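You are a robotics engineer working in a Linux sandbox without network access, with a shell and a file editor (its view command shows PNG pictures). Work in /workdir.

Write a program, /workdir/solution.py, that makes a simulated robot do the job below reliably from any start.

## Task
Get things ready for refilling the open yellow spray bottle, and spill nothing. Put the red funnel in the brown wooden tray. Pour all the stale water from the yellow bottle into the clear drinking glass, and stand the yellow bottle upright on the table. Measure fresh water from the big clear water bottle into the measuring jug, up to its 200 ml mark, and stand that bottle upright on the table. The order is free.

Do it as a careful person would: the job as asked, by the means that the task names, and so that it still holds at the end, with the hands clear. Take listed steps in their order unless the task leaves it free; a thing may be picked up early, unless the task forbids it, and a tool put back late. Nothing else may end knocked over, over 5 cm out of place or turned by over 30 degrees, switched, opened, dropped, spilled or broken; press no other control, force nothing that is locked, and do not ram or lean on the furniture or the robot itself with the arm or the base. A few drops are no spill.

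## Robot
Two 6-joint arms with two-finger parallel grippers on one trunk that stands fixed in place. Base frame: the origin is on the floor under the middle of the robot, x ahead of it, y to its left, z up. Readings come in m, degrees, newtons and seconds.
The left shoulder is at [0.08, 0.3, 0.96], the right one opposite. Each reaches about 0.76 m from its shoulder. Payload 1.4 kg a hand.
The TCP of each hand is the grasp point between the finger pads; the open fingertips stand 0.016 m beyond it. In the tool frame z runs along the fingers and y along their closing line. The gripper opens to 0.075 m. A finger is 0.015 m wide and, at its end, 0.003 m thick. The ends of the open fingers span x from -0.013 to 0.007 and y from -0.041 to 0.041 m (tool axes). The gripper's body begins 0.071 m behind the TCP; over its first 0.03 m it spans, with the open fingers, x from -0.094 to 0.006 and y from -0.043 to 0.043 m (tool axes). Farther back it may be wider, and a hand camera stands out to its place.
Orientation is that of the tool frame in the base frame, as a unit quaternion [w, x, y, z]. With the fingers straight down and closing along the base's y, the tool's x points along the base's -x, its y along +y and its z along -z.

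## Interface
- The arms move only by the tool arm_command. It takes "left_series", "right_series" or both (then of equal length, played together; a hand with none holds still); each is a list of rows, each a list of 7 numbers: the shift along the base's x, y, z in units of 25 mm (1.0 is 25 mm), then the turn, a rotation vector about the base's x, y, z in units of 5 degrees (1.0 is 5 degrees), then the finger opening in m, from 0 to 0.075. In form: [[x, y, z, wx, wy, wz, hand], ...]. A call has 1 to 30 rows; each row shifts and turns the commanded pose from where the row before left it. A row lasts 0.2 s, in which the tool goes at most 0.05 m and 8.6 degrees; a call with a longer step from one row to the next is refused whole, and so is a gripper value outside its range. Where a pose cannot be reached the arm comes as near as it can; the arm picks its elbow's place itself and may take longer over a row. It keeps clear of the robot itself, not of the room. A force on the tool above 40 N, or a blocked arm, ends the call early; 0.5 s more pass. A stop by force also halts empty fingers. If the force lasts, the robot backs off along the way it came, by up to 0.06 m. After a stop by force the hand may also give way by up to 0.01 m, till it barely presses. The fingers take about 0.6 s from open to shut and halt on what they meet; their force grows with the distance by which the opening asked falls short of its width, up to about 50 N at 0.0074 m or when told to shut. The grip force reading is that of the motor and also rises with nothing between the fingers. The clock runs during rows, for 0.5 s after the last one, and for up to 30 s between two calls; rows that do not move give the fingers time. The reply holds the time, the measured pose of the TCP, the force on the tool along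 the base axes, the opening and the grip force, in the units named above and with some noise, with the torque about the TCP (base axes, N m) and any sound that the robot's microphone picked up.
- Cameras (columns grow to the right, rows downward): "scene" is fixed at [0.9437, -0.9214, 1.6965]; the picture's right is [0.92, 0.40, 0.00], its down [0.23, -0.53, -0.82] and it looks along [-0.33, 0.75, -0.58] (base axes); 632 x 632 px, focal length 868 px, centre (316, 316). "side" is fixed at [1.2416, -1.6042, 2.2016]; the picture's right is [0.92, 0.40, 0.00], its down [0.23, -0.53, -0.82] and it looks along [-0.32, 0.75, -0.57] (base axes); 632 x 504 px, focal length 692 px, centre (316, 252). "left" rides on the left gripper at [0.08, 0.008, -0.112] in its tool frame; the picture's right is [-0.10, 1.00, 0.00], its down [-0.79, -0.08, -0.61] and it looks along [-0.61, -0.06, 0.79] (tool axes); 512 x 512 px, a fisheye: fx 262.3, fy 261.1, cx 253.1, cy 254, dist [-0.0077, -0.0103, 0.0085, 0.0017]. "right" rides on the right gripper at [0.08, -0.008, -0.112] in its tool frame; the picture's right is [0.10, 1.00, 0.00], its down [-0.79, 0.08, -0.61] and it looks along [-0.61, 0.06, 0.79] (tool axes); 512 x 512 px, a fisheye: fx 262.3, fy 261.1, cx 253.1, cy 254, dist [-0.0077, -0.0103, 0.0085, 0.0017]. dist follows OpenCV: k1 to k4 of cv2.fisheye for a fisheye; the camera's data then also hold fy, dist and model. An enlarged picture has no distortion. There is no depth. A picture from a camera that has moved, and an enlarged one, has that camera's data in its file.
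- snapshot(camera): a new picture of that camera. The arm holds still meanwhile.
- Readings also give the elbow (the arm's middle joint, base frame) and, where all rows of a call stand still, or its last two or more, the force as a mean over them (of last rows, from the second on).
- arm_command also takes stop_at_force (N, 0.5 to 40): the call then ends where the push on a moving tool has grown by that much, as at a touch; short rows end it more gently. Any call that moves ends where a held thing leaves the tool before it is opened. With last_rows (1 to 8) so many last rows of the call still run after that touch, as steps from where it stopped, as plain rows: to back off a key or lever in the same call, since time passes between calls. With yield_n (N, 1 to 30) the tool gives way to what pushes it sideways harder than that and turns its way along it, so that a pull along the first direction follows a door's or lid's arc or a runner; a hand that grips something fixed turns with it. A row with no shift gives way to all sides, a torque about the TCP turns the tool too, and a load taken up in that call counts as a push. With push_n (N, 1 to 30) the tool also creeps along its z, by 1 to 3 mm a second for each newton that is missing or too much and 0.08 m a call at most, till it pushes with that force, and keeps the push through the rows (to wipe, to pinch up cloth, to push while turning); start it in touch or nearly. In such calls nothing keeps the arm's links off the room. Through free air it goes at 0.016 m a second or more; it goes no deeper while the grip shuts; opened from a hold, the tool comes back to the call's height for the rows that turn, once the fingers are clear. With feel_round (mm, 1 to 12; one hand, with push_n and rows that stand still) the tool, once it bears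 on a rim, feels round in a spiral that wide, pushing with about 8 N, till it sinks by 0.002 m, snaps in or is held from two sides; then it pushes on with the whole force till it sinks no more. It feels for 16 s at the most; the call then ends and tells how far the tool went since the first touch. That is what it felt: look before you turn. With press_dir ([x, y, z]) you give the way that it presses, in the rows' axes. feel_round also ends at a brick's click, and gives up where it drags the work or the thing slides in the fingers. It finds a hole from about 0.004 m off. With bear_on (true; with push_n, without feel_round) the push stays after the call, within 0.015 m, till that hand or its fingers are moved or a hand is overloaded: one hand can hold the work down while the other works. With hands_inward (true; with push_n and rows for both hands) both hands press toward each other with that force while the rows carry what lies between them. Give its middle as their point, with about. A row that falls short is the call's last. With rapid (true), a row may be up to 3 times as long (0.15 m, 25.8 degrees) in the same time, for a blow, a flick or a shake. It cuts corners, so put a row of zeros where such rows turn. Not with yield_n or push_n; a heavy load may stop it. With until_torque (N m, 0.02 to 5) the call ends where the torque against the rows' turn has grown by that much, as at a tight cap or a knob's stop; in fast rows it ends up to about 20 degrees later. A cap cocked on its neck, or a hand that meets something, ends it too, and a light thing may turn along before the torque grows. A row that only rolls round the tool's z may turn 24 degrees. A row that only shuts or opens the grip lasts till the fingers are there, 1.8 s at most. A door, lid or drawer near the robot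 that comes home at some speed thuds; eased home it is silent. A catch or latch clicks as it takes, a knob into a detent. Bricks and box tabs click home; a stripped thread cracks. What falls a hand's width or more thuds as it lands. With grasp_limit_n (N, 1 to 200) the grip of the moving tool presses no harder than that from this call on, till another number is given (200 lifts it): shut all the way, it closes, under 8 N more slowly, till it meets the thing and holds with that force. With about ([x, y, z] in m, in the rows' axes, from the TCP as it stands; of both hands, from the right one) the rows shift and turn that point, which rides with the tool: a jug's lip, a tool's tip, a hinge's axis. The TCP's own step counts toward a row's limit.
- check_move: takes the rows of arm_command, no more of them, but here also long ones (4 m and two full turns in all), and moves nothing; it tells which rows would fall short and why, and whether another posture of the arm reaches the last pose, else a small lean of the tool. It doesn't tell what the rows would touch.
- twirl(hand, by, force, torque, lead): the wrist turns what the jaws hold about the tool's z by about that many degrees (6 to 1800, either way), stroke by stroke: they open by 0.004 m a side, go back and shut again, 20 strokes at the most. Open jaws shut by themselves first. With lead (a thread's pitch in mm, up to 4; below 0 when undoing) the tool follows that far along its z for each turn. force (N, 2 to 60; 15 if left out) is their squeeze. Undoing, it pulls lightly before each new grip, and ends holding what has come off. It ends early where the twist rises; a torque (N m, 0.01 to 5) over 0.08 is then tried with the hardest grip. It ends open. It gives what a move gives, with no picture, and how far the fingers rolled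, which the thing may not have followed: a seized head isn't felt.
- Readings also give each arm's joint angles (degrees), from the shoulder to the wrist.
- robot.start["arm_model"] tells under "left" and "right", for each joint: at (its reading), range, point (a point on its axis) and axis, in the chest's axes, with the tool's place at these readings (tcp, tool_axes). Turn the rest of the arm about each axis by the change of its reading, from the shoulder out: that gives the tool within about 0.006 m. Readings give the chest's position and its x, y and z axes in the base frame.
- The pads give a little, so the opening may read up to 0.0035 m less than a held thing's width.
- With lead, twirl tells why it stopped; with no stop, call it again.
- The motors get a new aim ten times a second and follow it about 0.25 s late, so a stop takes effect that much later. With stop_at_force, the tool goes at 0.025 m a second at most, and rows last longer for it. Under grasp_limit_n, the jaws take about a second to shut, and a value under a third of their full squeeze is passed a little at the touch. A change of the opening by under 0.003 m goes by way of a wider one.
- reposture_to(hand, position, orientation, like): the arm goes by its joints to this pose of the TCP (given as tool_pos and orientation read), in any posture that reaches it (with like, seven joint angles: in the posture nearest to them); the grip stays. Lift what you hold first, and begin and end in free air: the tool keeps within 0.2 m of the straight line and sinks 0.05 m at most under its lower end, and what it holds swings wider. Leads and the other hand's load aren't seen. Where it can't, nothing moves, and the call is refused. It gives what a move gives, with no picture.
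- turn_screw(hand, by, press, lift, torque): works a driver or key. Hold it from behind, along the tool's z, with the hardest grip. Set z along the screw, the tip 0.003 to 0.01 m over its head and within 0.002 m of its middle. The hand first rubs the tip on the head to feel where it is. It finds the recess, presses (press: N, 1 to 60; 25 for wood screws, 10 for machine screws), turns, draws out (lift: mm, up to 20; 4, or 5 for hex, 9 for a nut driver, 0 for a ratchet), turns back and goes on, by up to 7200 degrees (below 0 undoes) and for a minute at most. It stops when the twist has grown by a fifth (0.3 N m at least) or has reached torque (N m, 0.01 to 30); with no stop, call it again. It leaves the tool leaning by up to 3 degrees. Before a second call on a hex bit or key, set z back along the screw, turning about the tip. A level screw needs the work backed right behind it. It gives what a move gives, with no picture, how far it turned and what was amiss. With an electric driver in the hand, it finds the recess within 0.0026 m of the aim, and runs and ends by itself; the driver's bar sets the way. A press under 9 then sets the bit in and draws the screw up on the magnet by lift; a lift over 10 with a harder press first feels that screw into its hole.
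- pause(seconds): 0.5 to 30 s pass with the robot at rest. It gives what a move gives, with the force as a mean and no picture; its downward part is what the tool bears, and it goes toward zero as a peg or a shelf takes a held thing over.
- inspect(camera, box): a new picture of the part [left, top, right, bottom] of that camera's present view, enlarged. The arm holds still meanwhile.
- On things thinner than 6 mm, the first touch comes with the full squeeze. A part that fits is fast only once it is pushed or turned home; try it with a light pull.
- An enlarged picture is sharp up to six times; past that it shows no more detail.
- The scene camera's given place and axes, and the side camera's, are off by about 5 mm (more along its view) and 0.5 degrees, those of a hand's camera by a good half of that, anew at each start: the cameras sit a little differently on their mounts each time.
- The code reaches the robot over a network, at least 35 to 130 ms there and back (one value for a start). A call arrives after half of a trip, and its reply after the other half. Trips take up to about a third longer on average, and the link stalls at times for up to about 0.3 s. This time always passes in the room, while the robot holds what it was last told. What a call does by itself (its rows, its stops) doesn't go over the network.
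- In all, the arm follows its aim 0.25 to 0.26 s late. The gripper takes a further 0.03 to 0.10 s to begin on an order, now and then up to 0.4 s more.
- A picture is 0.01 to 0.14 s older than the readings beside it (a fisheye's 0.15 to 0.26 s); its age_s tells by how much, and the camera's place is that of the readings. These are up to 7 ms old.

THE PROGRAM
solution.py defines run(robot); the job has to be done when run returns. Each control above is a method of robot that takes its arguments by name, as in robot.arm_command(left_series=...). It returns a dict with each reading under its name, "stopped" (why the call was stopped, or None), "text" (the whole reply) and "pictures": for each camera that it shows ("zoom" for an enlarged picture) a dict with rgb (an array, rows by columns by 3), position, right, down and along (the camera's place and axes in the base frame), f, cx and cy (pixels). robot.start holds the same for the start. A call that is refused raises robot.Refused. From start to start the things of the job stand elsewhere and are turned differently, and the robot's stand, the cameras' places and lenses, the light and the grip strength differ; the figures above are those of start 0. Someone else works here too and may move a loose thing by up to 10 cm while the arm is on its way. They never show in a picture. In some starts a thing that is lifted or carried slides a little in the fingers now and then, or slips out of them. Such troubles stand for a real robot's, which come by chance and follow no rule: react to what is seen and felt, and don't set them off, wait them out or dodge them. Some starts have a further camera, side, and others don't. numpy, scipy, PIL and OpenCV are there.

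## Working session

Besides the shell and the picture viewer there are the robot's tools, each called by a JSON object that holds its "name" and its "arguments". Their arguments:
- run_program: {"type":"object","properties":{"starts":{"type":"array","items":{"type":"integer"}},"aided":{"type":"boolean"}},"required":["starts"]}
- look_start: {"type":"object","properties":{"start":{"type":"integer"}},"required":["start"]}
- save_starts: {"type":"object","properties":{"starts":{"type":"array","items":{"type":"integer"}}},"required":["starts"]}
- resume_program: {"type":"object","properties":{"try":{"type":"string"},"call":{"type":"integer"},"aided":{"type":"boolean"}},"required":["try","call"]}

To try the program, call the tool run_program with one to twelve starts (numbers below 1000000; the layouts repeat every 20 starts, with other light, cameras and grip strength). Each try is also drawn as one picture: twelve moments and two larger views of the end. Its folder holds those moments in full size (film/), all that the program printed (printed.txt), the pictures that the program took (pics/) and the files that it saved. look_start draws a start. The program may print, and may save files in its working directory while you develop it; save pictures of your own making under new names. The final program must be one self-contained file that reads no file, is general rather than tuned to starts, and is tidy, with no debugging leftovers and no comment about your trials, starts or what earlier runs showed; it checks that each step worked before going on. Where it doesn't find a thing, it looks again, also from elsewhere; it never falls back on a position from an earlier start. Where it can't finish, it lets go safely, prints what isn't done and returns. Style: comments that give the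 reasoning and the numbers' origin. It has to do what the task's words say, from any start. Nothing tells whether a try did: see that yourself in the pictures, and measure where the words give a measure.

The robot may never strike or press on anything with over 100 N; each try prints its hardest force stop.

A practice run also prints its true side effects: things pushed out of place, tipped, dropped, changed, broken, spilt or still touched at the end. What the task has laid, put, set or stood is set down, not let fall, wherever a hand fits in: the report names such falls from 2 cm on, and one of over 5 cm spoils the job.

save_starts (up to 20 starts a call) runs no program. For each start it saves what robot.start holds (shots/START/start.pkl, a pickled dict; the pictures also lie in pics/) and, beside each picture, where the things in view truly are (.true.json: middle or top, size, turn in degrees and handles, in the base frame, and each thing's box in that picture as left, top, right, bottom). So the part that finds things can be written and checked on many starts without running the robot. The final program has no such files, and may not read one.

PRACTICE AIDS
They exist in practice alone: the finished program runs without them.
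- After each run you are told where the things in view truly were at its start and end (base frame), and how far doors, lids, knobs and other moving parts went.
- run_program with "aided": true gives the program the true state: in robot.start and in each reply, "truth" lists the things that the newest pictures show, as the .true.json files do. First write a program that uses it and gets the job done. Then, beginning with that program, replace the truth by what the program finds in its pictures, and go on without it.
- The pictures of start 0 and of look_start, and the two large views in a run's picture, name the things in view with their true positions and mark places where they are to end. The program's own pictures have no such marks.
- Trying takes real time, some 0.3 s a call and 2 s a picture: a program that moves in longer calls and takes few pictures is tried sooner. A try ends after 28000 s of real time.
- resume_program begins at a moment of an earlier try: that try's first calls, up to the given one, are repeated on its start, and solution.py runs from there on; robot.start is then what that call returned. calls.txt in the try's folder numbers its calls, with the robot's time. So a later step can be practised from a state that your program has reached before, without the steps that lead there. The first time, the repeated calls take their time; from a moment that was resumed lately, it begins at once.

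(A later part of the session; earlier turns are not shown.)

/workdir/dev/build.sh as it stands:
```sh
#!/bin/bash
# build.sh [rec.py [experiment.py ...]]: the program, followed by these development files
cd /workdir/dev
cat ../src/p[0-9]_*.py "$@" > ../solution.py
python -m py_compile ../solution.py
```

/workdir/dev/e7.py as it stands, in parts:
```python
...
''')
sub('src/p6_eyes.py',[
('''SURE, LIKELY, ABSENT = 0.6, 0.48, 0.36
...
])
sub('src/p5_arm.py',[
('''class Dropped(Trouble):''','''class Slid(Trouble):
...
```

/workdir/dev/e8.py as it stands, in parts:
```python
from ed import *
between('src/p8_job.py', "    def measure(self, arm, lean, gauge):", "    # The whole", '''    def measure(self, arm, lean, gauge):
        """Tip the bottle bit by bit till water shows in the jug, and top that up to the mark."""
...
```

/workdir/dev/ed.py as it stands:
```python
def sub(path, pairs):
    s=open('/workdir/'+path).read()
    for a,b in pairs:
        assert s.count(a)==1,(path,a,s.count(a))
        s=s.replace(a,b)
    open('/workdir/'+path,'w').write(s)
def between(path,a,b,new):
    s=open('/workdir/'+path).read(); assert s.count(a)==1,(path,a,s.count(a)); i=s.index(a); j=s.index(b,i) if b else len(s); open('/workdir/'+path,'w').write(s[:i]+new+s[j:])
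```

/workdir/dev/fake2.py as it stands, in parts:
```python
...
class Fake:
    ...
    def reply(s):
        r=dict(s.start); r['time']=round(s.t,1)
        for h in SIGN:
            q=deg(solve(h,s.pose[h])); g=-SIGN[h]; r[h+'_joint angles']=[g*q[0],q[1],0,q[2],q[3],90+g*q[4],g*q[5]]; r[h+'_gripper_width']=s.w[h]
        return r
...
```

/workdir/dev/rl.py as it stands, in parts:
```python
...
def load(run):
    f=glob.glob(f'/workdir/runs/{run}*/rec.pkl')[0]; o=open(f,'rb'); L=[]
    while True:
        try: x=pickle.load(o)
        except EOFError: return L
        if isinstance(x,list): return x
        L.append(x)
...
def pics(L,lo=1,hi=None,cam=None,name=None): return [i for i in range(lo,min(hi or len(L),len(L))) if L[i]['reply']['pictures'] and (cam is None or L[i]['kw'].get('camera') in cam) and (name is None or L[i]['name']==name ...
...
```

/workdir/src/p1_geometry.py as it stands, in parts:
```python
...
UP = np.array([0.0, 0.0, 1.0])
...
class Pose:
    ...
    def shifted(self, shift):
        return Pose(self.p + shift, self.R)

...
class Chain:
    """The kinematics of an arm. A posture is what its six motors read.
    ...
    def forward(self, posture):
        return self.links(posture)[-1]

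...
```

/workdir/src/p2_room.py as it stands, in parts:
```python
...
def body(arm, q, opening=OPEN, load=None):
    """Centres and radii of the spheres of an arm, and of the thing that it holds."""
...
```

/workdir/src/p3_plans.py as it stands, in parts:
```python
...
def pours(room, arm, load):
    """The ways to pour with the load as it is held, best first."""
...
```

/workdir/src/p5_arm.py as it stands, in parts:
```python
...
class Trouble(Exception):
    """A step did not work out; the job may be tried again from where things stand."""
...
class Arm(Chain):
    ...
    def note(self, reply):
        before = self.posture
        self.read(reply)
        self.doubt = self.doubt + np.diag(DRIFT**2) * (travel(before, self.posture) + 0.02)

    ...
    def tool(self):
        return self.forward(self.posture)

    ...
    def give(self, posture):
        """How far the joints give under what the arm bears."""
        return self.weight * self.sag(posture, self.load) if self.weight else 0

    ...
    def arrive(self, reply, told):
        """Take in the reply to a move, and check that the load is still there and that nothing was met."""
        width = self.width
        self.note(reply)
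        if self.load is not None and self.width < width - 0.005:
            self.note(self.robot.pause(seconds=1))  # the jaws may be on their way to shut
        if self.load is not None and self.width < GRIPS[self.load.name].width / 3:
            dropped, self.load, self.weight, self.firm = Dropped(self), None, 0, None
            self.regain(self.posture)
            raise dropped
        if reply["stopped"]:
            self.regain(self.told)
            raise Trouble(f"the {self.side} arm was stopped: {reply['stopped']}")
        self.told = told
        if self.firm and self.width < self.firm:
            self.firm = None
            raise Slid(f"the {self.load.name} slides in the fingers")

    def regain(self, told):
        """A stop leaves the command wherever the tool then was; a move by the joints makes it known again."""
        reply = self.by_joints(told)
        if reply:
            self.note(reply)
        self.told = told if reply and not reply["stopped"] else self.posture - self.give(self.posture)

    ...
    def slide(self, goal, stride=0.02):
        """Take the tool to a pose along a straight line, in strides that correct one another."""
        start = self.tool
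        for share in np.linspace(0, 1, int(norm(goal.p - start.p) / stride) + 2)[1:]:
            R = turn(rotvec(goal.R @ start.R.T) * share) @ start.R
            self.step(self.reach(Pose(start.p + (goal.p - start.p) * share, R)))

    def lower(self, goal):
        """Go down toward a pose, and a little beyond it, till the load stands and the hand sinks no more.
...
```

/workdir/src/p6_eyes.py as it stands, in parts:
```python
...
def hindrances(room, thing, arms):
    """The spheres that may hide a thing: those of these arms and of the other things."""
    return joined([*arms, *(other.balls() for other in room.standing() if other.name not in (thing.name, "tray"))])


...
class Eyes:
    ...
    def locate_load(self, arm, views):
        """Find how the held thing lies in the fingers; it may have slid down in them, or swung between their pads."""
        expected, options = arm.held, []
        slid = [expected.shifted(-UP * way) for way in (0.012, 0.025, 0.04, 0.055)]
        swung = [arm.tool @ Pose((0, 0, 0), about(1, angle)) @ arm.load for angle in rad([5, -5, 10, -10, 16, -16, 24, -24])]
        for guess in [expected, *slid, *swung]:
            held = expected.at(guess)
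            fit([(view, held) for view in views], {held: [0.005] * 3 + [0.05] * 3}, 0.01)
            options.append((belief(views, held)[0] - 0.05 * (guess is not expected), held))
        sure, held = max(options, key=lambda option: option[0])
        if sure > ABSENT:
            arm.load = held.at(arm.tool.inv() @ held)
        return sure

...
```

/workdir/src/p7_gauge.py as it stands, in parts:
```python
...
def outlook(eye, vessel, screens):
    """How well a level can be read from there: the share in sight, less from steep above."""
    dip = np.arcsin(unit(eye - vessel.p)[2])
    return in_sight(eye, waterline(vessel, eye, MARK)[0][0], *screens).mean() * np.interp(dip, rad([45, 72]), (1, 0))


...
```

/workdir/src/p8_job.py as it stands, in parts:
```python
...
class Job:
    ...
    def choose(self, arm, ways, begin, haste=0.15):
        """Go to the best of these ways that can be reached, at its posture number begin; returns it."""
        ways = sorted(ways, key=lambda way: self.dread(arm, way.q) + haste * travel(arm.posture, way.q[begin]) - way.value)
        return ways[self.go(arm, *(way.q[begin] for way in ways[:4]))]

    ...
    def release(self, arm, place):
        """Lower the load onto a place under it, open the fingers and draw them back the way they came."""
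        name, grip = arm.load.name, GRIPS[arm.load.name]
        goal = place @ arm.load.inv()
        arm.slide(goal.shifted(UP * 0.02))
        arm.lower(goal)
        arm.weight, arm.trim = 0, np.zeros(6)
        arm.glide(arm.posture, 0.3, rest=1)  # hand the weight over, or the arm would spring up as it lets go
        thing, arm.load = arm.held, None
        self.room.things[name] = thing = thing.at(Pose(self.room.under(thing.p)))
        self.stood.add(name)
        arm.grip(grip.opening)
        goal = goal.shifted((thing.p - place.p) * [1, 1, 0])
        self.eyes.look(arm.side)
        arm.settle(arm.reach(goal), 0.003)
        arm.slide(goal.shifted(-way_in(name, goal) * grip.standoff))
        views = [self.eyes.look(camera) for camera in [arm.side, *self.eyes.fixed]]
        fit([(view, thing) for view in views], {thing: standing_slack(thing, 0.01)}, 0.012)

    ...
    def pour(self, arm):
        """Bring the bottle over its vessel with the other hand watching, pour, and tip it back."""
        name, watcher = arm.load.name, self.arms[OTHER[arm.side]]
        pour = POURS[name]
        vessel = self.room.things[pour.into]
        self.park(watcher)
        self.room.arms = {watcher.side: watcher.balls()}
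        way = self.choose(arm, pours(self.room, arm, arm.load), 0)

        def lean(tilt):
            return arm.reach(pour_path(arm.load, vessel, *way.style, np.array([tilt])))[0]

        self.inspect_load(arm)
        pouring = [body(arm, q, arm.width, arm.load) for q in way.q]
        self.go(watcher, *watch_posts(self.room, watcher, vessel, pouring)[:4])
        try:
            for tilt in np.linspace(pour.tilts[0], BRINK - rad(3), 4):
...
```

```bash
cd /workdir/dev; export OMP_NUM_THREADS=1
python - <<'E'
from rl import *
L=load('032_start101')
for i in range(174,192):
    e=L[i]; r=e['reply']; a=e['state']['arms']['left']
    rows=e['kw'].get('left_series')
    print(i,e['name'],'%.1f'%r.get('time',0),len(rows) if rows else '',r.get('left_tool_pos'),r.get('left_gripper_width'),r.get('left_gripper_force'),r.get('stopped'),[r[k] for k in r if 'sound' in k or 'heard' in k], 'load' if a['load'] else '')
print(L[179]['reply']['text'][:1200])
I=pics(L,165,215); print([(i,L[i]['kw'].get('camera')) for i in I])
E
```

```text
174 arm_command 139.7 3 [0.5642, 0.3585, 0.8508] 0.075 0.1 None [] 
175 snapshot 0.0  None None None None [] 
176 arm_command 140.8 2 [0.5638, 0.3589, 0.8492] 0.075 0.1 None [] 
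177 arm_command 142.7 5 [0.5644, 0.3594, 0.8491] 0.061 33.0 None [] 
178 arm_command 144.3 5 [0.563, 0.3587, 0.8587] 0.061 32.7 None [] load
179 arm_command 146.3 5 [0.5688, 0.359, 0.9162] 0.0223 34.3 stopped in row 5 (left hand): the held thing left the tool; the commanded pose is now the measured one [] load
180 pause 147.9  [0.5689, 0.3588, 0.9163] 0.0218 34.0 None [] load
181 reposture_to 148.7  [0.5869, 0.3609, 0.9189] 0.0214 31.5 None [] load
182 arm_command 149.9 4 [0.5814, 0.3606, 0.9206] 0.0 21.7 stopped in row 3 (left hand): the held thing left the tool; the commanded pose is now the measured one [] load
183 pause 151.6  [0.5814, 0.3605, 0.9206] 0.0 40.0 None [] load
184 reposture_to 152.3  [0.5815, 0.3603, 0.9208] 0.0 39.8 None [] 
185 arm_command 154.3 5 [0.5814, 0.3603, 0.9207] 0.075 0.1 None [] 
186 arm_command 155.5 3 [0.5633, 0.3579, 0.9155] 0.075 0.1 None [] 
187 arm_command 156.6 3 [0.5439, 0.3559, 0.9192] 0.075 0.0 None [] 
188 arm_command 157.8 3 [0.5251, 0.3543, 0.9208] 0.075 0.1 None [] 
189 arm_command 158.9 3 [0.5067, 0.3515, 0.9216] 0.075 0.1 None [] 
190 arm_command 162.5 4 [0.4955, 0.295, 0.9793] 0.075 0.0 None [] 
191 snapshot 0.0  None None None None [] 
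time: 146.3
left_tool_pos: [0.5688, 0.359, 0.9162]
left_orientation: [0.563, -0.071, 0.822, 0.039]
left_ft_force: [-1.0, -0.8, 0.4]
left_wrist_torque: [-0.01, -0.07, 0.07]
left_gripper_width: 0.0223
left_gripper_force: 34.3
left_joint angles: [-5.9, 20.4, 0.0, 123.6, -32.7, 92.8, 2.1]
left_elbow: [0.1709, 0.3112, 1.2071]
right_tool_pos: [0.2725, -0.3622, 1.1635]
right_orientation: [0.394, -0.272, 0.861, -0.17]
right_ft_force: [0.3, 0.7, -0.1]
right_wrist_torque: [0.0, 0.0, 0.04]
right_gripper_width: 0.075
right_gripper_force: 0.1
right_joint angles: [-11.8, -36.1, 0.0, 98.2, 67.1, 85.4, -44.7]
right_elbow: [-0.0729, -0.2721, 1.173]
left joints allow a turn about the tool's z of: [120.0, -110.0]
chest position: [-0.0002, 0.0001, 0.9601]
chest axes: [[1.0, 0.0, 0.0], [0.0, 1.0, 0.0], [0.0, 0.0, 1.0]]
stopped in row 5 (left hand): the held thing left the tool; the commanded pose is now the measured one
[(165, 'left'), (167, 'left'), (171, 'left'), (175, 'left'), (191, 'left'), (192, 'scene'), (193, 'side'), (195, 'scene'), (196, 'side'), (198, 'scene'), (199, 'side'), (201, 'left'), (202, 'scene'), (203, 'side'), (205, 'left'), (207, 'left'), (211, 'left')]
```

```bash
cd /workdir/dev; export OMP_NUM_THREADS=1
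python - <<'E'
from ed import *
sub('src/p5_arm.py',[('''        if self.load is not None and self.width < width - 0.005:
            self.note(self.robot.pause(seconds=1))  # the jaws may be on their way to shut
''','''        slipping = self.load is not None and self.width < width - 0.005
        if slipping:
            self.note(self.robot.pause(seconds=1))  # the jaws may be on their way to shut
'''),
('''        if reply["stopped"]:
            self.regain(self.told)
            raise Trouble(f"the {self.side} arm was stopped: {reply['stopped']}")
        self.told = told
        if self.firm and self.width < self.firm:
''','''        if not reply["stopped"]:
            self.told = told
        elif slipping:  # the load hangs lower now, so the way back may not be free
            self.regain(self.posture - self.give(self.posture))
        else:
            self.regain(self.told)
            raise Trouble(f"the {self.side} arm was stopped: {reply['stopped']}")
        if reply["stopped"] or self.firm and self.width < self.firm:
''')])
sub('src/p6_eyes.py',[('for way in (0.012, 0.025, 0.04, 0.055)]','for way in np.arange(1, 6) * 0.013]')])
sub('src/p8_job.py',[('''        arm.slide(goal.shifted(UP * 0.02))
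        arm.lower(goal)
''','''        arm.slide(goal.shifted(UP * np.clip(arm.tool.p[2] - goal.p[2], 0, 0.02)))
        arm.lower(goal)
'''),
('''        way = self.choose(arm, pours(self.room, arm, arm.load), 0)
''','''        ways = pours(self.room, arm, arm.load)
        cameras = [watcher.tool @ watcher.mount, *self.eyes.fixed.values()]
        for way in ways:  # of those that are about as safe, one that doesn't hide the level is better
            screens = hindrances(self.room, vessel, [body(arm, q, arm.width, arm.load) for q in way.q[-3:]])
            way.value += 0.15 * max(outlook(camera.p, vessel, screens) for camera in cameras)
        way = self.choose(arm, ways, 0)
''')])
E
cd ..; dev/build.sh; timeout 550 python dev/fake2.py 3 2>&1 | tail -8; cd dev; python ck1.py 032_start10{0,1,2,3,4,5,6,7,8,9} 032_start11{0,1}
```

```text
Trouble: the water was not seen to come to rest in the glass.
Done: putting the funnel in the tray.
Done: emptying the yellow bottle into the glass and standing it up.
Done: measuring 200 ml into the jug and standing the big bottle up.
The jug holds about 200 ml.
355.1999999999951 269
```

View /workdir/view/a.png

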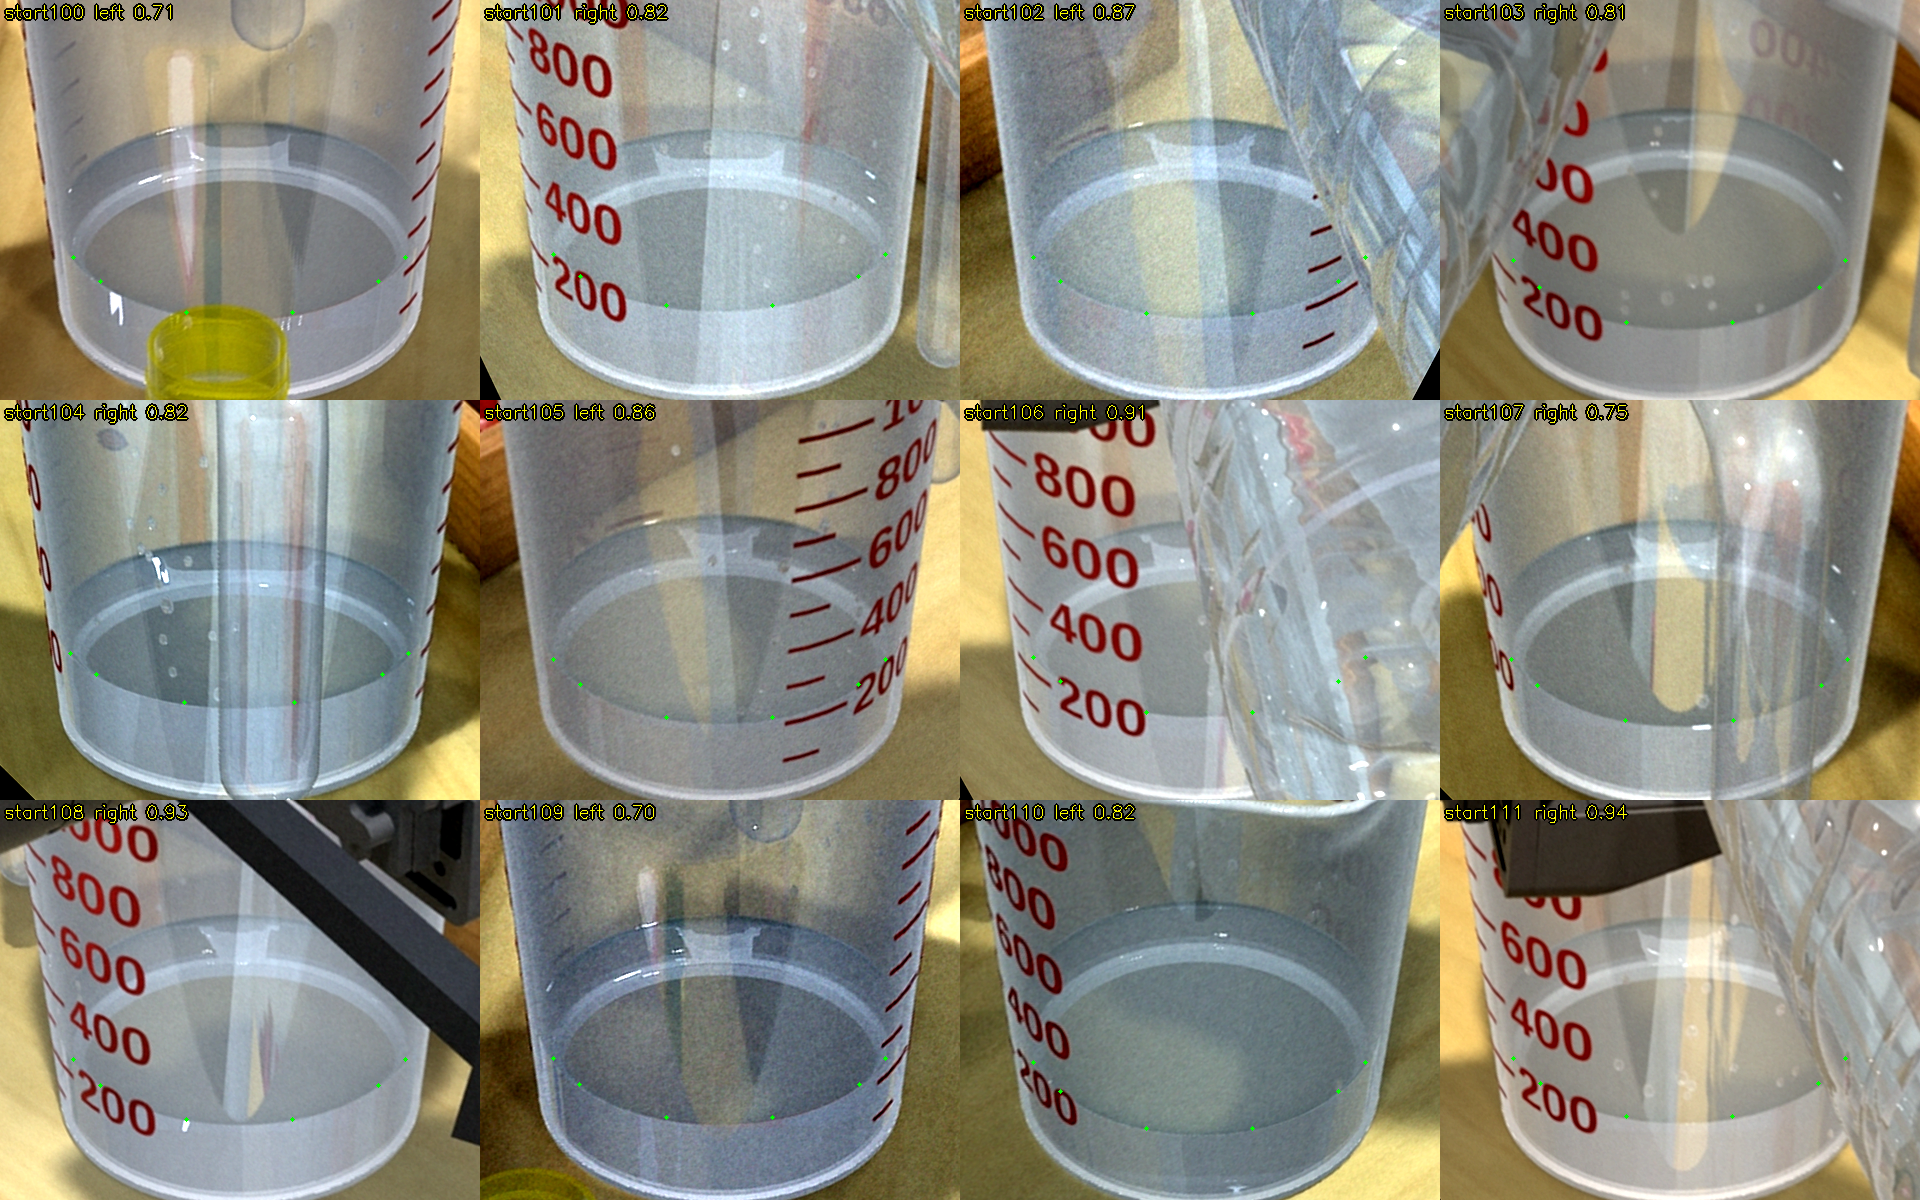

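```bash
cd /workdir; cp -r src bak_src_2340; dev/build.sh rec.py
```

```text
(no output)
```

{"name": "run_program", "arguments": {"starts": [101,103,116,115]}}

```text
start 101: the program ran to its end; ended at 496 s after 630 calls; force stops 0; side effects: none; picture: runs/033_start101/film.png
truly, at the start (base frame, m): funnel middle [0.324, 0.103, 0.782], turned 10.0 degrees; tray top [0.78, 0.14, 0.759], turned -90.0 degrees; yellow spray bottle middle [0.564, 0.36, 0.827], turned 10.0 degrees; tumbler middle [0.333, 0.213, 0.796], turned -99.0 degrees; pine table top [0.628, 0.35, 0.75], turned -90.0 degrees; big water bottle middle [0.465, -0.09, 0.908], turned -143.0 degrees; measuring jug middle [0.58, 0.115, 0.822], turned -90.0 degrees; paper towel middle [0.679, -0.249, 0.757], its own corners [[0.592, -0.184, 0.754], [0.591, -0.186, 0.755], [0.785, -0.229, 0.757], [0.785, -0.228, 0.756]], 54% lying open; paper towel middle [0.678, -0.247, 0.755], its own corners [[0.591, -0.183, 0.752], [0.591, -0.183, 0.753], [0.784, -0.226, 0.755], [0.784, -0.226, 0.755]], 54% lying open; paper towel middle [0.686, -0.233, 0.751], its own corners [[0.626, -0.171, 0.75], [0.626, -0.171, 0.751], [0.77, -0.211, 0.751], [0.77, -0.211, 0.75]], 54% lying open; paper towel middle [0.687, -0.235, 0.752], its own corners [[0.625, -0.173, 0.752], [0.625, -0.174, 0.752], [0.772, -0.213, 0.752], [0.772, -0.213, 0.751]], 55% lying open; paper towel middle [0.692, -0.246, 0.754], its own corners [[0.618, -0.18, 0.754], [0.618, -0.18, 0.755], [0.79, -0.227, 0.754], [0.79, -0.227, 0.753]], 54% lying open; paper towel middle [0.694, -0.244, 0.753], its own corners [[0.622, -0.175, 0.753], [0.622, -0.175, 0.753], [0.792, -0.23, 0.751], [0.792, -0.229, 0.75]], 54% lying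 open; sponge middle [0.61, 0.55, 0.766]; wooden tray middle [0.78, 0.14, 0.781], turned -90.0 degrees; teaspoon middle [0.605, 0.69, 0.757], turned -82.0 degrees
truly, at the end (base frame, m): funnel middle [0.746, 0.225, 0.791], turned -50.0 degrees; tray top [0.78, 0.14, 0.759], turned -90.0 degrees; yellow spray bottle middle [0.579, 0.363, 0.827], turned 12.0 degrees; tumbler middle [0.333, 0.213, 0.796], turned -99.0 degrees; pine table top [0.628, 0.35, 0.75], turned -90.0 degrees; big water bottle middle [0.469, -0.094, 0.908], turned -146.0 degrees; measuring jug middle [0.58, 0.115, 0.822], turned -90.0 degrees
truly, parts that move: blue sprayer trigger turns from 0 (shut) to 24 (open) degrees: -0 at the start, -0 to -0 on the way, -0 at the end; yellow sprayer nozzle turns from 0 (shut) to 180 (open) degrees: 180 at the start, 180 to 180 on the way, 180 at the end; blue sprayer nozzle turns from 0 (shut) to 180 (open) degrees: 180 at the start, 180 to 180 on the way, 180 at the end; yellow sprayer trigger turns from 0 (shut) to 24 (open) degrees: -0 at the start, -0 to -0 on the way, -0 at the end
Trouble: the yellow bottle slides in the fingers.
Done: putting the funnel in the tray.
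Done: emptying the yellow bottle into the glass and standing it up.
Done: measuring 200 ml into the jug and standing the big bottle up.
The jug holds about 201 ml.

start 103: the program ran to its end; ended at 478 s after 482 calls; force stops 0; side effects: none; picture: runs/033_start103/film.png
truly, at the start (base frame, m): funnel middle [0.312, 0.04, 0.782], turned -68.0 degrees; tray top [0.68, -0.01, 0.759], turned -90.0 degrees; yellow spray bottle middle [0.592, 0.25, 0.827], turned -8.0 degrees; tumbler middle [0.374, 0.209, 0.796], turned -92.0 degrees; pine table top [0.528, 0.2, 0.75], turned -90.0 degrees; big water bottle middle [0.37, -0.185, 0.908], turned 9.0 degrees; measuring jug middle [0.463, -0.01, 0.822], turned -82.0 degrees; sponge middle [0.51, 0.4, 0.766]; paper towel middle [0.578, -0.397, 0.755], its own corners [[0.491, -0.333, 0.752], [0.491, -0.333, 0.753], [0.684, -0.376, 0.755], [0.684, -0.376, 0.755]], 54% lying open; paper towel middle [0.579, -0.399, 0.757], its own corners [[0.492, -0.334, 0.754], [0.491, -0.336, 0.755], [0.685, -0.379, 0.757], [0.685, -0.378, 0.756]], 54% lying open; paper towel middle [0.586, -0.383, 0.751], its own corners [[0.526, -0.321, 0.75], [0.526, -0.321, 0.751], [0.67, -0.361, 0.751], [0.67, -0.361, 0.75]], 54% lying open; paper towel middle [0.587, -0.385, 0.752], its own corners [[0.525, -0.323, 0.752], [0.525, -0.324, 0.752], [0.672, -0.363, 0.752], [0.672, -0.363, 0.751]], 55% lying open; paper towel middle [0.592, -0.396, 0.754], its own corners [[0.518, -0.33, 0.754], [0.518, -0.33, 0.755], [0.69, -0.377, 0.754], [0.69, -0.377, 0.753]], 54% lying open; paper towel middle [0.594, -0.394, 0.753], its own corners [[0.522, -0.325, 0.753], [0.522, -0.325, 0.753], [0.692, -0.38, 0.751], [0.692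, -0.379, 0.75]], 54% lying open; teaspoon middle [0.505, 0.54, 0.757], turned -82.0 degrees; hand mirror middle [0.64, 0.48, 0.756], turned -86.0 degrees
truly, at the end (base frame, m): funnel middle [0.674, 0.044, 0.791], turned -24.0 degrees; tray top [0.68, -0.01, 0.759], turned -90.0 degrees; yellow spray bottle middle [0.602, 0.261, 0.827], turned -6.0 degrees; tumbler middle [0.374, 0.209, 0.796], turned -92.0 degrees; pine table top [0.528, 0.2, 0.75], turned -90.0 degrees; big water bottle middle [0.372, -0.187, 0.908], turned 13.0 degrees; measuring jug middle [0.463, -0.01, 0.822], turned -82.0 degrees
truly, parts that move: blue sprayer nozzle turns from 0 (shut) to 180 (open) degrees: 180 at the start, 180 to 180 on the way, 180 at the end; blue sprayer trigger turns from 0 (shut) to 24 (open) degrees: -0 at the start, -0 to -0 on the way, -0 at the end; yellow sprayer nozzle turns from 0 (shut) to 180 (open) degrees: 180 at the start, 180 to 180 on the way, 180 at the end; yellow sprayer trigger turns from 0 (shut) to 24 (open) degrees: -0 at the start, -0 to -0 on the way, -0 at the end
Planning anew: the yellow bottle did not stay in place.
Done: putting the funnel in the tray.
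Done: emptying the yellow bottle into the glass and standing it up.
Done: measuring 200 ml into the jug and standing the big bottle up.
The jug holds about 203 ml.

start 116: the program ran to its end; ended at 481 s after 490 calls; force stops 0; side effects: none; picture: runs/033_start116/film.png
truly, at the start (base frame, m): funnel middle [0.23, 0.039, 0.782], turned -94.0 degrees; tray top [0.68, 0.04, 0.759], turned -90.0 degrees; yellow spray bottle middle [0.491, 0.29, 0.827], turned 2.0 degrees; tumbler middle [0.281, 0.204, 0.796], turned 127.0 degrees; pine table top [0.528, 0.25, 0.75], turned -90.0 degrees; big water bottle middle [0.318, -0.132, 0.908], turned 177.0 degrees; measuring jug middle [0.465, -0.002, 0.822], turned -109.0 degrees; sponge middle [0.51, 0.45, 0.766]; paper towel middle [0.579, -0.349, 0.757], its own corners [[0.492, -0.284, 0.754], [0.491, -0.286, 0.755], [0.685, -0.329, 0.757], [0.685, -0.328, 0.756]], 54% lying open; paper towel middle [0.578, -0.347, 0.755], its own corners [[0.491, -0.283, 0.752], [0.491, -0.283, 0.753], [0.684, -0.326, 0.755], [0.684, -0.326, 0.755]], 54% lying open; paper towel middle [0.586, -0.333, 0.751], its own corners [[0.526, -0.271, 0.75], [0.526, -0.271, 0.751], [0.67, -0.311, 0.751], [0.67, -0.311, 0.75]], 54% lying open; paper towel middle [0.587, -0.335, 0.752], its own corners [[0.525, -0.273, 0.752], [0.525, -0.274, 0.752], [0.672, -0.313, 0.752], [0.672, -0.313, 0.751]], 55% lying open; paper towel middle [0.592, -0.346, 0.754], its own corners [[0.518, -0.28, 0.754], [0.518, -0.28, 0.755], [0.69, -0.327, 0.754], [0.69, -0.327, 0.753]], 54% lying open; paper towel middle [0.594, -0.344, 0.753], its own corners [[0.522, -0.275, 0.753], [0.522, -0.275, 0.753], [0.692, -0.33, 0.751],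 [0.692, -0.329, 0.75]], 54% lying open; teaspoon middle [0.505, 0.59, 0.757], turned -82.0 degrees; hand mirror middle [0.64, 0.53, 0.756], turned -86.0 degrees
truly, at the end (base frame, m): funnel middle [0.651, 0.102, 0.791], turned 20.0 degrees; tray top [0.68, 0.04, 0.759], turned -90.0 degrees; yellow spray bottle middle [0.498, 0.291, 0.827], turned 2.0 degrees; tumbler middle [0.281, 0.204, 0.796], turned 127.0 degrees; pine table top [0.528, 0.25, 0.75], turned -90.0 degrees; big water bottle middle [0.317, -0.12, 0.908], turned -150.0 degrees; measuring jug middle [0.465, -0.002, 0.822], turned -109.0 degrees
truly, parts that move: blue sprayer nozzle turns from 0 (shut) to 180 (open) degrees: 180 at the start, 180 to 180 on the way, 180 at the end; blue sprayer trigger turns from 0 (shut) to 24 (open) degrees: -0 at the start, -0 to -0 on the way, -0 at the end; yellow sprayer nozzle turns from 0 (shut) to 180 (open) degrees: 180 at the start, 180 to 180 on the way, 180 at the end; yellow sprayer trigger turns from 0 (shut) to 24 (open) degrees: -0 at the start, -0 to -0 on the way, -0 at the end
Done: putting the funnel in the tray.
Done: emptying the yellow bottle into the glass and standing it up.
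Done: measuring 200 ml into the jug and standing the big bottle up.
The jug holds about 200 ml.

start 115: the program ran to its end; ended at 427 s after 445 calls; force stops 0; side effects: none; picture: runs/033_start115/film.png
truly, at the start (base frame, m): funnel middle [0.328, -0.085, 0.782], turned 168.0 degrees; tray top [0.68, 0.04, 0.759], turned -90.0 degrees; yellow spray bottle middle [0.601, 0.296, 0.827], turned -116.0 degrees; tumbler middle [0.297, 0.147, 0.796], turned 92.0 degrees; pine table top [0.528, 0.25, 0.75], turned -90.0 degrees; big water bottle middle [0.389, -0.231, 0.908], turned 35.0 degrees; measuring jug middle [0.458, 0.073, 0.822], turned 179.0 degrees; paper towel middle [0.579, -0.349, 0.757], its own corners [[0.492, -0.284, 0.754], [0.491, -0.286, 0.755], [0.685, -0.329, 0.757], [0.685, -0.328, 0.756]], 54% lying open; paper towel middle [0.578, -0.347, 0.755], its own corners [[0.491, -0.283, 0.752], [0.491, -0.283, 0.753], [0.684, -0.326, 0.755], [0.684, -0.326, 0.755]], 54% lying open; paper towel middle [0.587, -0.335, 0.752], its own corners [[0.525, -0.273, 0.752], [0.525, -0.274, 0.752], [0.672, -0.313, 0.752], [0.672, -0.313, 0.751]], 55% lying open; paper towel middle [0.586, -0.333, 0.751], its own corners [[0.526, -0.271, 0.75], [0.526, -0.271, 0.751], [0.67, -0.311, 0.751], [0.67, -0.311, 0.75]], 54% lying open; paper towel middle [0.592, -0.346, 0.754], its own corners [[0.518, -0.28, 0.754], [0.518, -0.28, 0.755], [0.69, -0.327, 0.754], [0.69, -0.327, 0.753]], 54% lying open; paper towel middle [0.594, -0.344, 0.753], its own corners [[0.522, -0.275, 0.753], [0.522, -0.275, 0.753], [0.692, -0.33, 0.751], [0.692, -0.329, 0.75]], 54% lying open; sponge middle [0.51, 0.45, 0.766]; bottle cap middle [0.75,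 -0.2, 0.759], turned -90.0 degrees; teaspoon middle [0.505, 0.59, 0.757], turned -82.0 degrees
truly, at the end (base frame, m): funnel middle [0.639, 0.098, 0.791], turned 175.0 degrees; tray top [0.68, 0.04, 0.759], turned -90.0 degrees; yellow spray bottle middle [0.608, 0.298, 0.827], turned -116.0 degrees; tumbler middle [0.297, 0.147, 0.796], turned 92.0 degrees; pine table top [0.528, 0.25, 0.75], turned -90.0 degrees; big water bottle middle [0.388, -0.233, 0.908], turned 34.0 degrees; measuring jug middle [0.458, 0.073, 0.822], turned 179.0 degrees
truly, parts that move: blue sprayer nozzle turns from 0 (shut) to 180 (open) degrees: 180 at the start, 180 to 180 on the way, 180 at the end; blue sprayer trigger turns from 0 (shut) to 24 (open) degrees: -0 at the start, -0 to -0 on the way, -0 at the end; yellow sprayer nozzle turns from 0 (shut) to 180 (open) degrees: 180 at the start, 180 to 180 on the way, 180 at the end; yellow sprayer trigger turns from 0 (shut) to 24 (open) degrees: -0 at the start, -0 to -0 on the way, -0 at the end
Done: putting the funnel in the tray.
Done: emptying the yellow bottle into the glass and standing it up.
Done: measuring 200 ml into the jug and standing the big bottle up.
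The jug holds about 201 ml.
```

```bash
cd /workdir; grep -v "hand \|search\|level" runs/033_start101/log.txt | cut -c1-170 | sed -n '/take yellow/,/take big/p' | head -20; echo; grep -v "search\|level" runs/033_start116/log.txt | cut -c1-170 | sed -n '/take big/,$p' | grep -v "hand " | head -40; echo;  grep -v "hand \|level" runs/033_start103/log.txt | cut -c1-170 | grep -B6 -A6 '!!'; grep -h "gauge\|lowered" runs/033_*/log.txt | cut -c1-80 | paste - - - - -
```

```text
96 90s == take yellow bottle wall 220
96 90s    way l 5 goal [  6  20 145 -53  -3  -2] gap 28
131 118s !! arrive the yellow bottle slides in the fingers 
135 118s      load 0.77 d [ -5.9  -1.1 -16.5] tilt 0.5 > 2.2 w 0.0532
139 123s      lowered: foot 0.9 tilt 1.5
150 132s == clear_hands  wall 308
150 132s    way l 5 goal [ 12 -36  98  67   5  45] gap 73
172 144s == take big bottle wall 339
458 352s == take yellow bottle wall 1680
458 352s    way l 3 goal [  6  20 146 -53  -3  -3] gap 33
497 382s    taken left 0.0617 35.9 tilt 0.6
501 382s      load 0.79 d [-2.  -0.6  0.4] tilt 0.5 > 0.8 w 0.0617
501 382s == pour l yel wall 1767
501 382s    way l 4 goal [-13   5 113  59  -2  99] gap 45
523 398s      load 0.81 d [-0.8 -0.7  0.2] tilt 65.5 > 65.7 w 0.0617
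523 398s    way r 3 goal [ 26  -2 113  37 -47 -50] gap 47
541 412s      load 0.82 d [ 0.5  1.2 -1. ] tilt 82.6 > 82.1 w 0.0617
545 414s    gauge ['scene', 'right']
545 414s == empty l yel wall 1873
566 446s == put l yel wall 1985

214 234s == take big bottle wall 579
214 234s    way l 6 goal [-51   9 149 -59  17   0] gap 28
257 277s    taken left 0.0654 33.9 tilt 0.6
260 277s      load 0.61 d [-1.7  0.3 -1.5] tilt 0.6 > 1.6 w 0.0654
260 277s == pour l big wall 672
260 277s    way l 3 goal [-36  13 132 -41  28 -52] gap 50
278 290s      load 0.63 d [ 3.6 -2.4  0.5] tilt 54.7 > 53.2 w 0.0654
278 290s    way r 2 goal [-12 -36  98  67  -5 -45] gap 71
295 303s      load 0.66 d [-1.1  0.4  0.2] tilt 82.9 > 82.7 w 0.0655
299 305s    gauge ['right', 'scene']
299 305s == measure l big wall 767
431 429s    amount 200
439 437s == put l big wall 1933
439 437s    way l 3 goal [-54  11 121 -28  15   0] gap 50
457 448s      load 0.61 d [4.  3.9 4.3] tilt 0.4 > 1.8 w 0.0653
467 458s      lowered: foot 1.9 tilt 1.0
478 468s    err {} 
478 468s == clear_hands  wall 2017
478 468s    way l 4 goal [ 12 -36  98  67   5  45] gap 72
490 480s end wall 2041 cpu 51

182 215s      lowered: foot 14.0 tilt 3.6
193 227s    err {} 
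193 227s == take big bottle wall 532
193 227s    way l 5 goal [-60  24 138 -74  -8   3] gap 27
200 235s      search yel 3 old 0.49/1.0 new 0.69 [-2. 12.  0.]
204 239s      search yel 3 old 0.48/1.0 new 0.69 [-2. 12.  0.]
205 239s !! review the yellow bottle did not stay in place 
205 239s == take big bottle wall 562
205 239s    way l 4 goal [-60  24 138 -74  -8   3] gap 27
239 273s    taken left 0.0661 32.3 tilt 0.8
243 273s      load 0.76 d [-2.2 -1.8  1.1] tilt 0.8 > 0.5 w 0.0661
243 273s == pour l big wall 636
243 273s    way l 5 goal [-34   9 142 -56 -21  56] gap 41
85 80s      lowered: foot 23.9 tilt 20.9	139 123s      lowered: foot 0.9 tilt 1.5	262 204s    gauge ['right', 'scene', 'side']	427 327s      lowered: foot -0.4 tilt 2.1	545 414s    gauge ['scene', 'right']
600 475s      lowered: foot 0.8 tilt 1.1	71 88s      lowered: foot 13.6 tilt 1.1	138 155s    gauge ['right']	182 215s      lowered: foot 14.0 tilt 3.6	299 312s    gauge ['right', 'scene']
454 449s      lowered: foot -1.6 tilt 1.1	77 80s      lowered: foot 9.4 tilt 1.4	154 150s    gauge ['right', 'scene']	208 218s      lowered: foot 2.3 tilt 1.3	301 291s    gauge ['right']
420 402s      lowered: foot -2.2 tilt 0.6	68 83s      lowered: foot 11.0 tilt 0.9	158 162s    gauge ['right', 'scene']	204 225s      lowered: foot 2.2 tilt 1.5	299 305s    gauge ['right', 'scene']
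467 458s      lowered: foot 1.9 tilt 1.0				
```

```bash
cd /workdir/dev; export OMP_NUM_THREADS=1; python ck1.py 033_start101 033_start103 033_start115 033_start116
```

```text
(no output)
```

View /workdir/view/a.png

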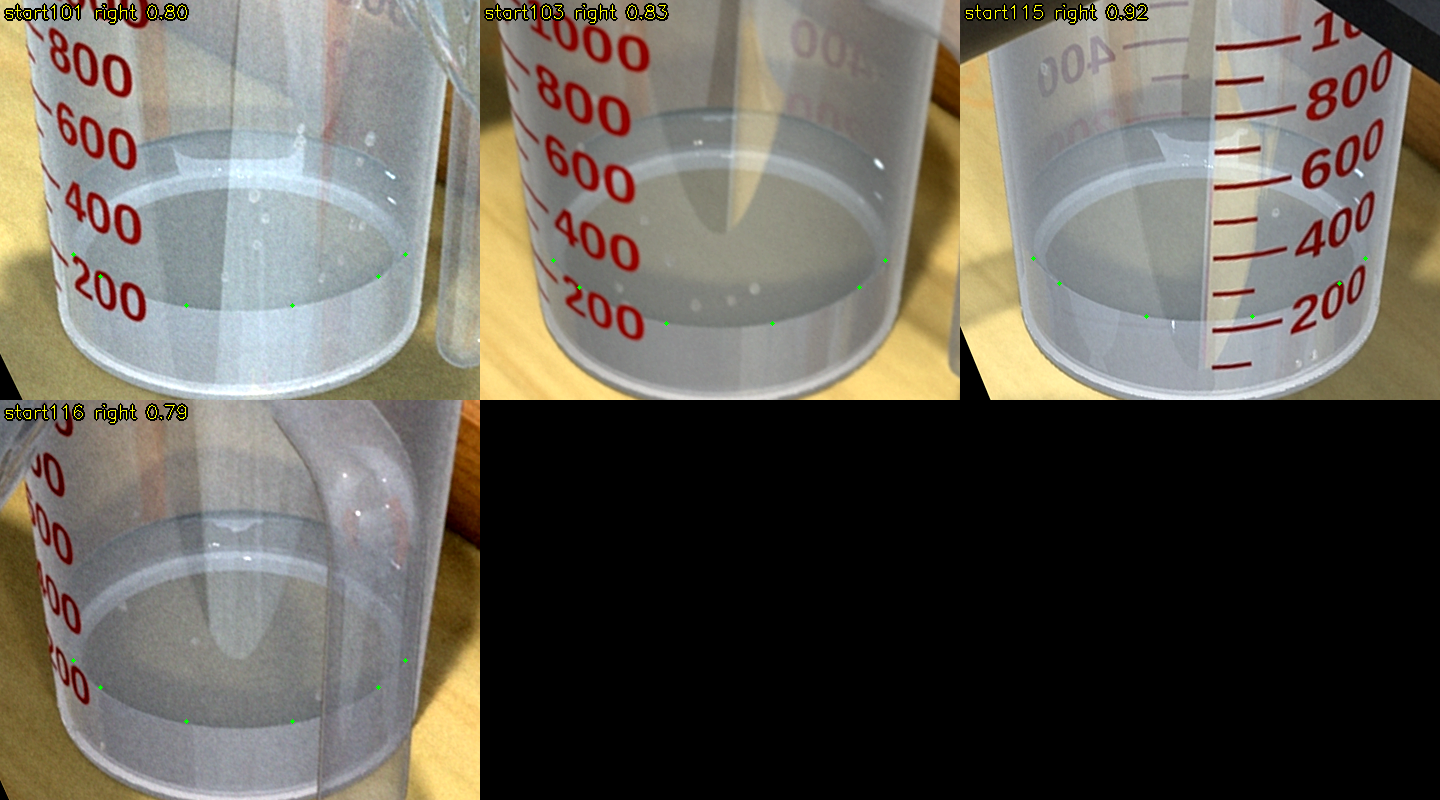

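```bash
cd /workdir; ls dev/*.py | tr '\n' ' '; grep -l "def exp" dev/*.py | xargs ls -t | head -3; cat $(grep -l "def exp" dev/*.py | xargs ls -t | head -1); sed -n '174,184p' runs/032_start101/calls.txt; grep -v "level" runs/033_start103/log.txt | cut -c1-170 | sed -n '/== put l yel/,/take big/p'
cd dev; python - <<'E'
from rl import *
L=load('033_start103')
for i in range(168,192):
    e=L[i]; r=e['reply']; a=e['state']['arms']['left']
    if 'left_tool_pos' in r: print(i,e['name'],r['left_tool_pos'],r['left_gripper_width'],r['left_ft_force'],'told',Chain('left').forward(np.array(a['told'])).p.round(4))
E
```

```text
dev/body.py dev/ck1.py dev/ck2.py dev/common.py dev/e1.py dev/e2.py dev/e3.py dev/e4.py dev/e5.py dev/e6.py dev/e7.py dev/e8.py dev/ed.py dev/ek1.py dev/ek2.py dev/exp_base.py dev/f1.py dev/f2.py dev/f3.py dev/fake.py dev/fake2.py dev/fl1.py dev/fl2.py dev/fl3.py dev/fl4.py dev/g1.py dev/g10.py dev/g11.py dev/g2.py dev/g3.py dev/g4.py dev/g5.py dev/g6.py dev/g7.py dev/g8.py dev/g9.py dev/h1.py dev/h2.py dev/j1.py dev/kin.py dev/lg1.py dev/lg2.py dev/lg3.py dev/lg4.py dev/lg5.py dev/lib.py dev/ll1.py dev/lv1.py dev/lv2.py dev/lv3.py dev/mkrep.py dev/mkrep2.py dev/mkstate.py dev/mv1.py dev/om1.py dev/om2.py dev/om3.py dev/om4.py dev/om5.py dev/om6.py dev/ov1.py dev/ov2.py dev/ov3.py dev/pk.py dev/pk2.py dev/plan0.py dev/plot.py dev/pt1.py dev/r0.py dev/rec.py dev/rl.py dev/sheet.py dev/sl1.py dev/sl2.py dev/state.py dev/sv1.py dev/t1.py dev/t10.py dev/t2.py dev/t3.py dev/t4.py dev/t5.py dev/t6.py dev/t9.py dev/td1.py dev/tp1.py dev/tp2.py dev/tw1.py dev/tw2.py dev/v6.py dev/v7.py dev/v8.py dev/vis0.py dev/vis1.py dev/w1.py dev/w2.py dev/x1.py dev/x2.py dev/x3.py dev/x4.py dev/x5.py dev/x6.py dev/x7.py dev/x8.py dev/x8.py
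dev/x7.py
dev/x6.py

def exp(R):
    j=restore(R); a=j.holding()[0]; del TASKS['yellow bottle'],TASKS['big bottle']; a.firm=None
    az,sp,x,y,z=combinations(AZIMUTHS[::2],AZIMUTHS[::2],(.28,.33,.38,.43),(.06,.1),(.055,.075))
    P=Pose(np.c_[x,y,TABLE+z],about(2,az)@about(1,rad(95))@about(2,sp)); q=a.solve(P@a.load.inv())
    g=j.room.gap(a,q,.05,a.load,landing=True); k=np.flatnonzero((g>.012)&(leeway(q)>.05)); k=k[np.argsort(z[k]*20+travel(q[k],a.posture))]
    R.log('lay',len(k),x[k[0]],y[k[0]],z[k[0]]); j.go(a,*q[k[:4]]); t=a.held; a.load=None; a.weight=0; j.lose(a,t); j.attempt(j.clear_hands)
    R.log('truth',R.truth['funnel'], j.room.things['funnel'].p*1000, j.room.things['funnel'].R[:,2]*100)
    j.work()
174 139.7 s arm_command
175 139.8 s snapshot
176 140.8 s arm_command
177 142.7 s arm_command
178 144.3 s arm_command
179 146.3 s arm_command
180 147.9 s pause
181 148.7 s reposture_to
182 149.9 s arm_command
183 151.6 s pause
184 152.3 s reposture_to
157 188s == put l yel wall 442
157 188s    way l 4 goal [ -2  26 119 -35  13   9] gap 51
159 189s      hand l ok blur 4>1 [ 2.3 -1.7 -4. ] d 0.8 0.3 j0.73/0.9 g0.89/0.3 t0.63/1.0 f0.66/1.0
161 189s      hand r ok blur 1>1 [ 3.4 -2.1 -0.6] d 0.4 0.0 b0.79/0.9 j0.64/1.0 g0.74/0.5 t0.58/1.0 f0.64/1.0
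172 203s      hand l ok blur 6>2 [ 2.2 -1.6 -3.9] d 3.5 0.3 t0.62/0.5 f0.57/1.0
173 203s      hand r ok blur 1>1 [ 3.4 -2.1 -0.6] d 0.4 0.0 b0.80/0.9 j0.64/1.0 g0.73/1.0 t0.58/1.0 f0.63/1.0
173 203s      load 0.81 d [-2.2  1.1 -1.4] tilt 0.1 > 3.7 w 0.0574
175 208s      WIDTH 0.0574 0.0513
182 215s      lowered: foot 14.0 tilt 3.6
185 218s      hand l ok blur 5>1 [ 2.1 -1.7 -4. ] d 12.0 1.2 t0.58/0.6 f0.25/1.0 y0.78/1.0
192 227s      hand l ok blur 3>1 [ 2.  -1.5 -3.9] d 1.5 0.3 j0.10/0.4 t0.71/0.8 f0.18/1.0 y0.82/1.0
193 227s    err {} 
193 227s == take big bottle wall 532
168 arm_command [0.5673, 0.209, 1.0055] 0.0574 [-1.5, -1.6, 0.7] told [0.51  0.187 1.102]
170 arm_command [0.5935, 0.2497, 0.9128] 0.0574 [0.3, -0.1, 1.1] told [0.569 0.21  1.003]
174 arm_command [0.5955, 0.2502, 0.8944] 0.0513 [0.1, 0.1, 2.2] told [0.594 0.251 0.908]
175 pause [0.5954, 0.2501, 0.8943] 0.0513 [0.5, -0.3, 1.6] told [0.594 0.251 0.908]
176 arm_command [0.5975, 0.2495, 0.8758] 0.0513 [0.3, -0.6, 2.7] told [0.596 0.25  0.89 ]
177 arm_command [0.5972, 0.2481, 0.8705] 0.0513 [-0.4, 0.5, 1.7] told [0.598 0.248 0.872]
178 arm_command [0.5985, 0.2479, 0.8697] 0.0513 [-0.9, 0.6, 3.4] told [0.598 0.247 0.868]
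179 arm_command [0.6003, 0.2477, 0.87] 0.0513 [-0.8, 1.0, 3.4] told [0.598 0.247 0.864]
180 arm_command [0.6018, 0.2477, 0.8699] 0.0513 [-0.7, 1.9, 3.0] told [0.597 0.247 0.86 ]
181 arm_command [0.6036, 0.2475, 0.8699] 0.0513 [-1.4, 0.9, 4.1] told [0.597 0.247 0.856]
182 arm_command [0.6052, 0.2471, 0.87] 0.0513 [-1.7, 0.2, 5.1] told [0.597 0.247 0.852]
183 arm_command [0.6056, 0.2477, 0.8717] 0.0513 [1.9, 0.0, -0.4] told [0.597 0.247 0.848]
184 arm_command [0.6056, 0.2477, 0.8716] 0.0749 [2.0, 0.1, 0.6] told [0.605 0.247 0.87 ]
186 arm_command [0.6079, 0.2571, 0.8616] 0.0749 [-4.2, 0.3, 2.1] told [0.605 0.247 0.87 ]
187 arm_command [0.6087, 0.2583, 0.857] 0.0749 [-6.1, -1.2, 2.3] told [0.609 0.259 0.856]
188 arm_command [0.5904, 0.2627, 0.8464] 0.0749 [3.7, -0.5, -2.2] told [0.61  0.26  0.853]
189 arm_command [0.5717, 0.2663, 0.8534] 0.0749 [3.3, -0.4, -2.7] told [0.591 0.264 0.853]
190 arm_command [0.5533, 0.2698, 0.8553] 0.0749 [3.5, -0.5, -1.9] told [0.572 0.267 0.86 ]
191 arm_command [0.5352, 0.2737, 0.8569] 0.0749 [2.5, -1.1, -1.0] told [0.554 0.27  0.862]
```

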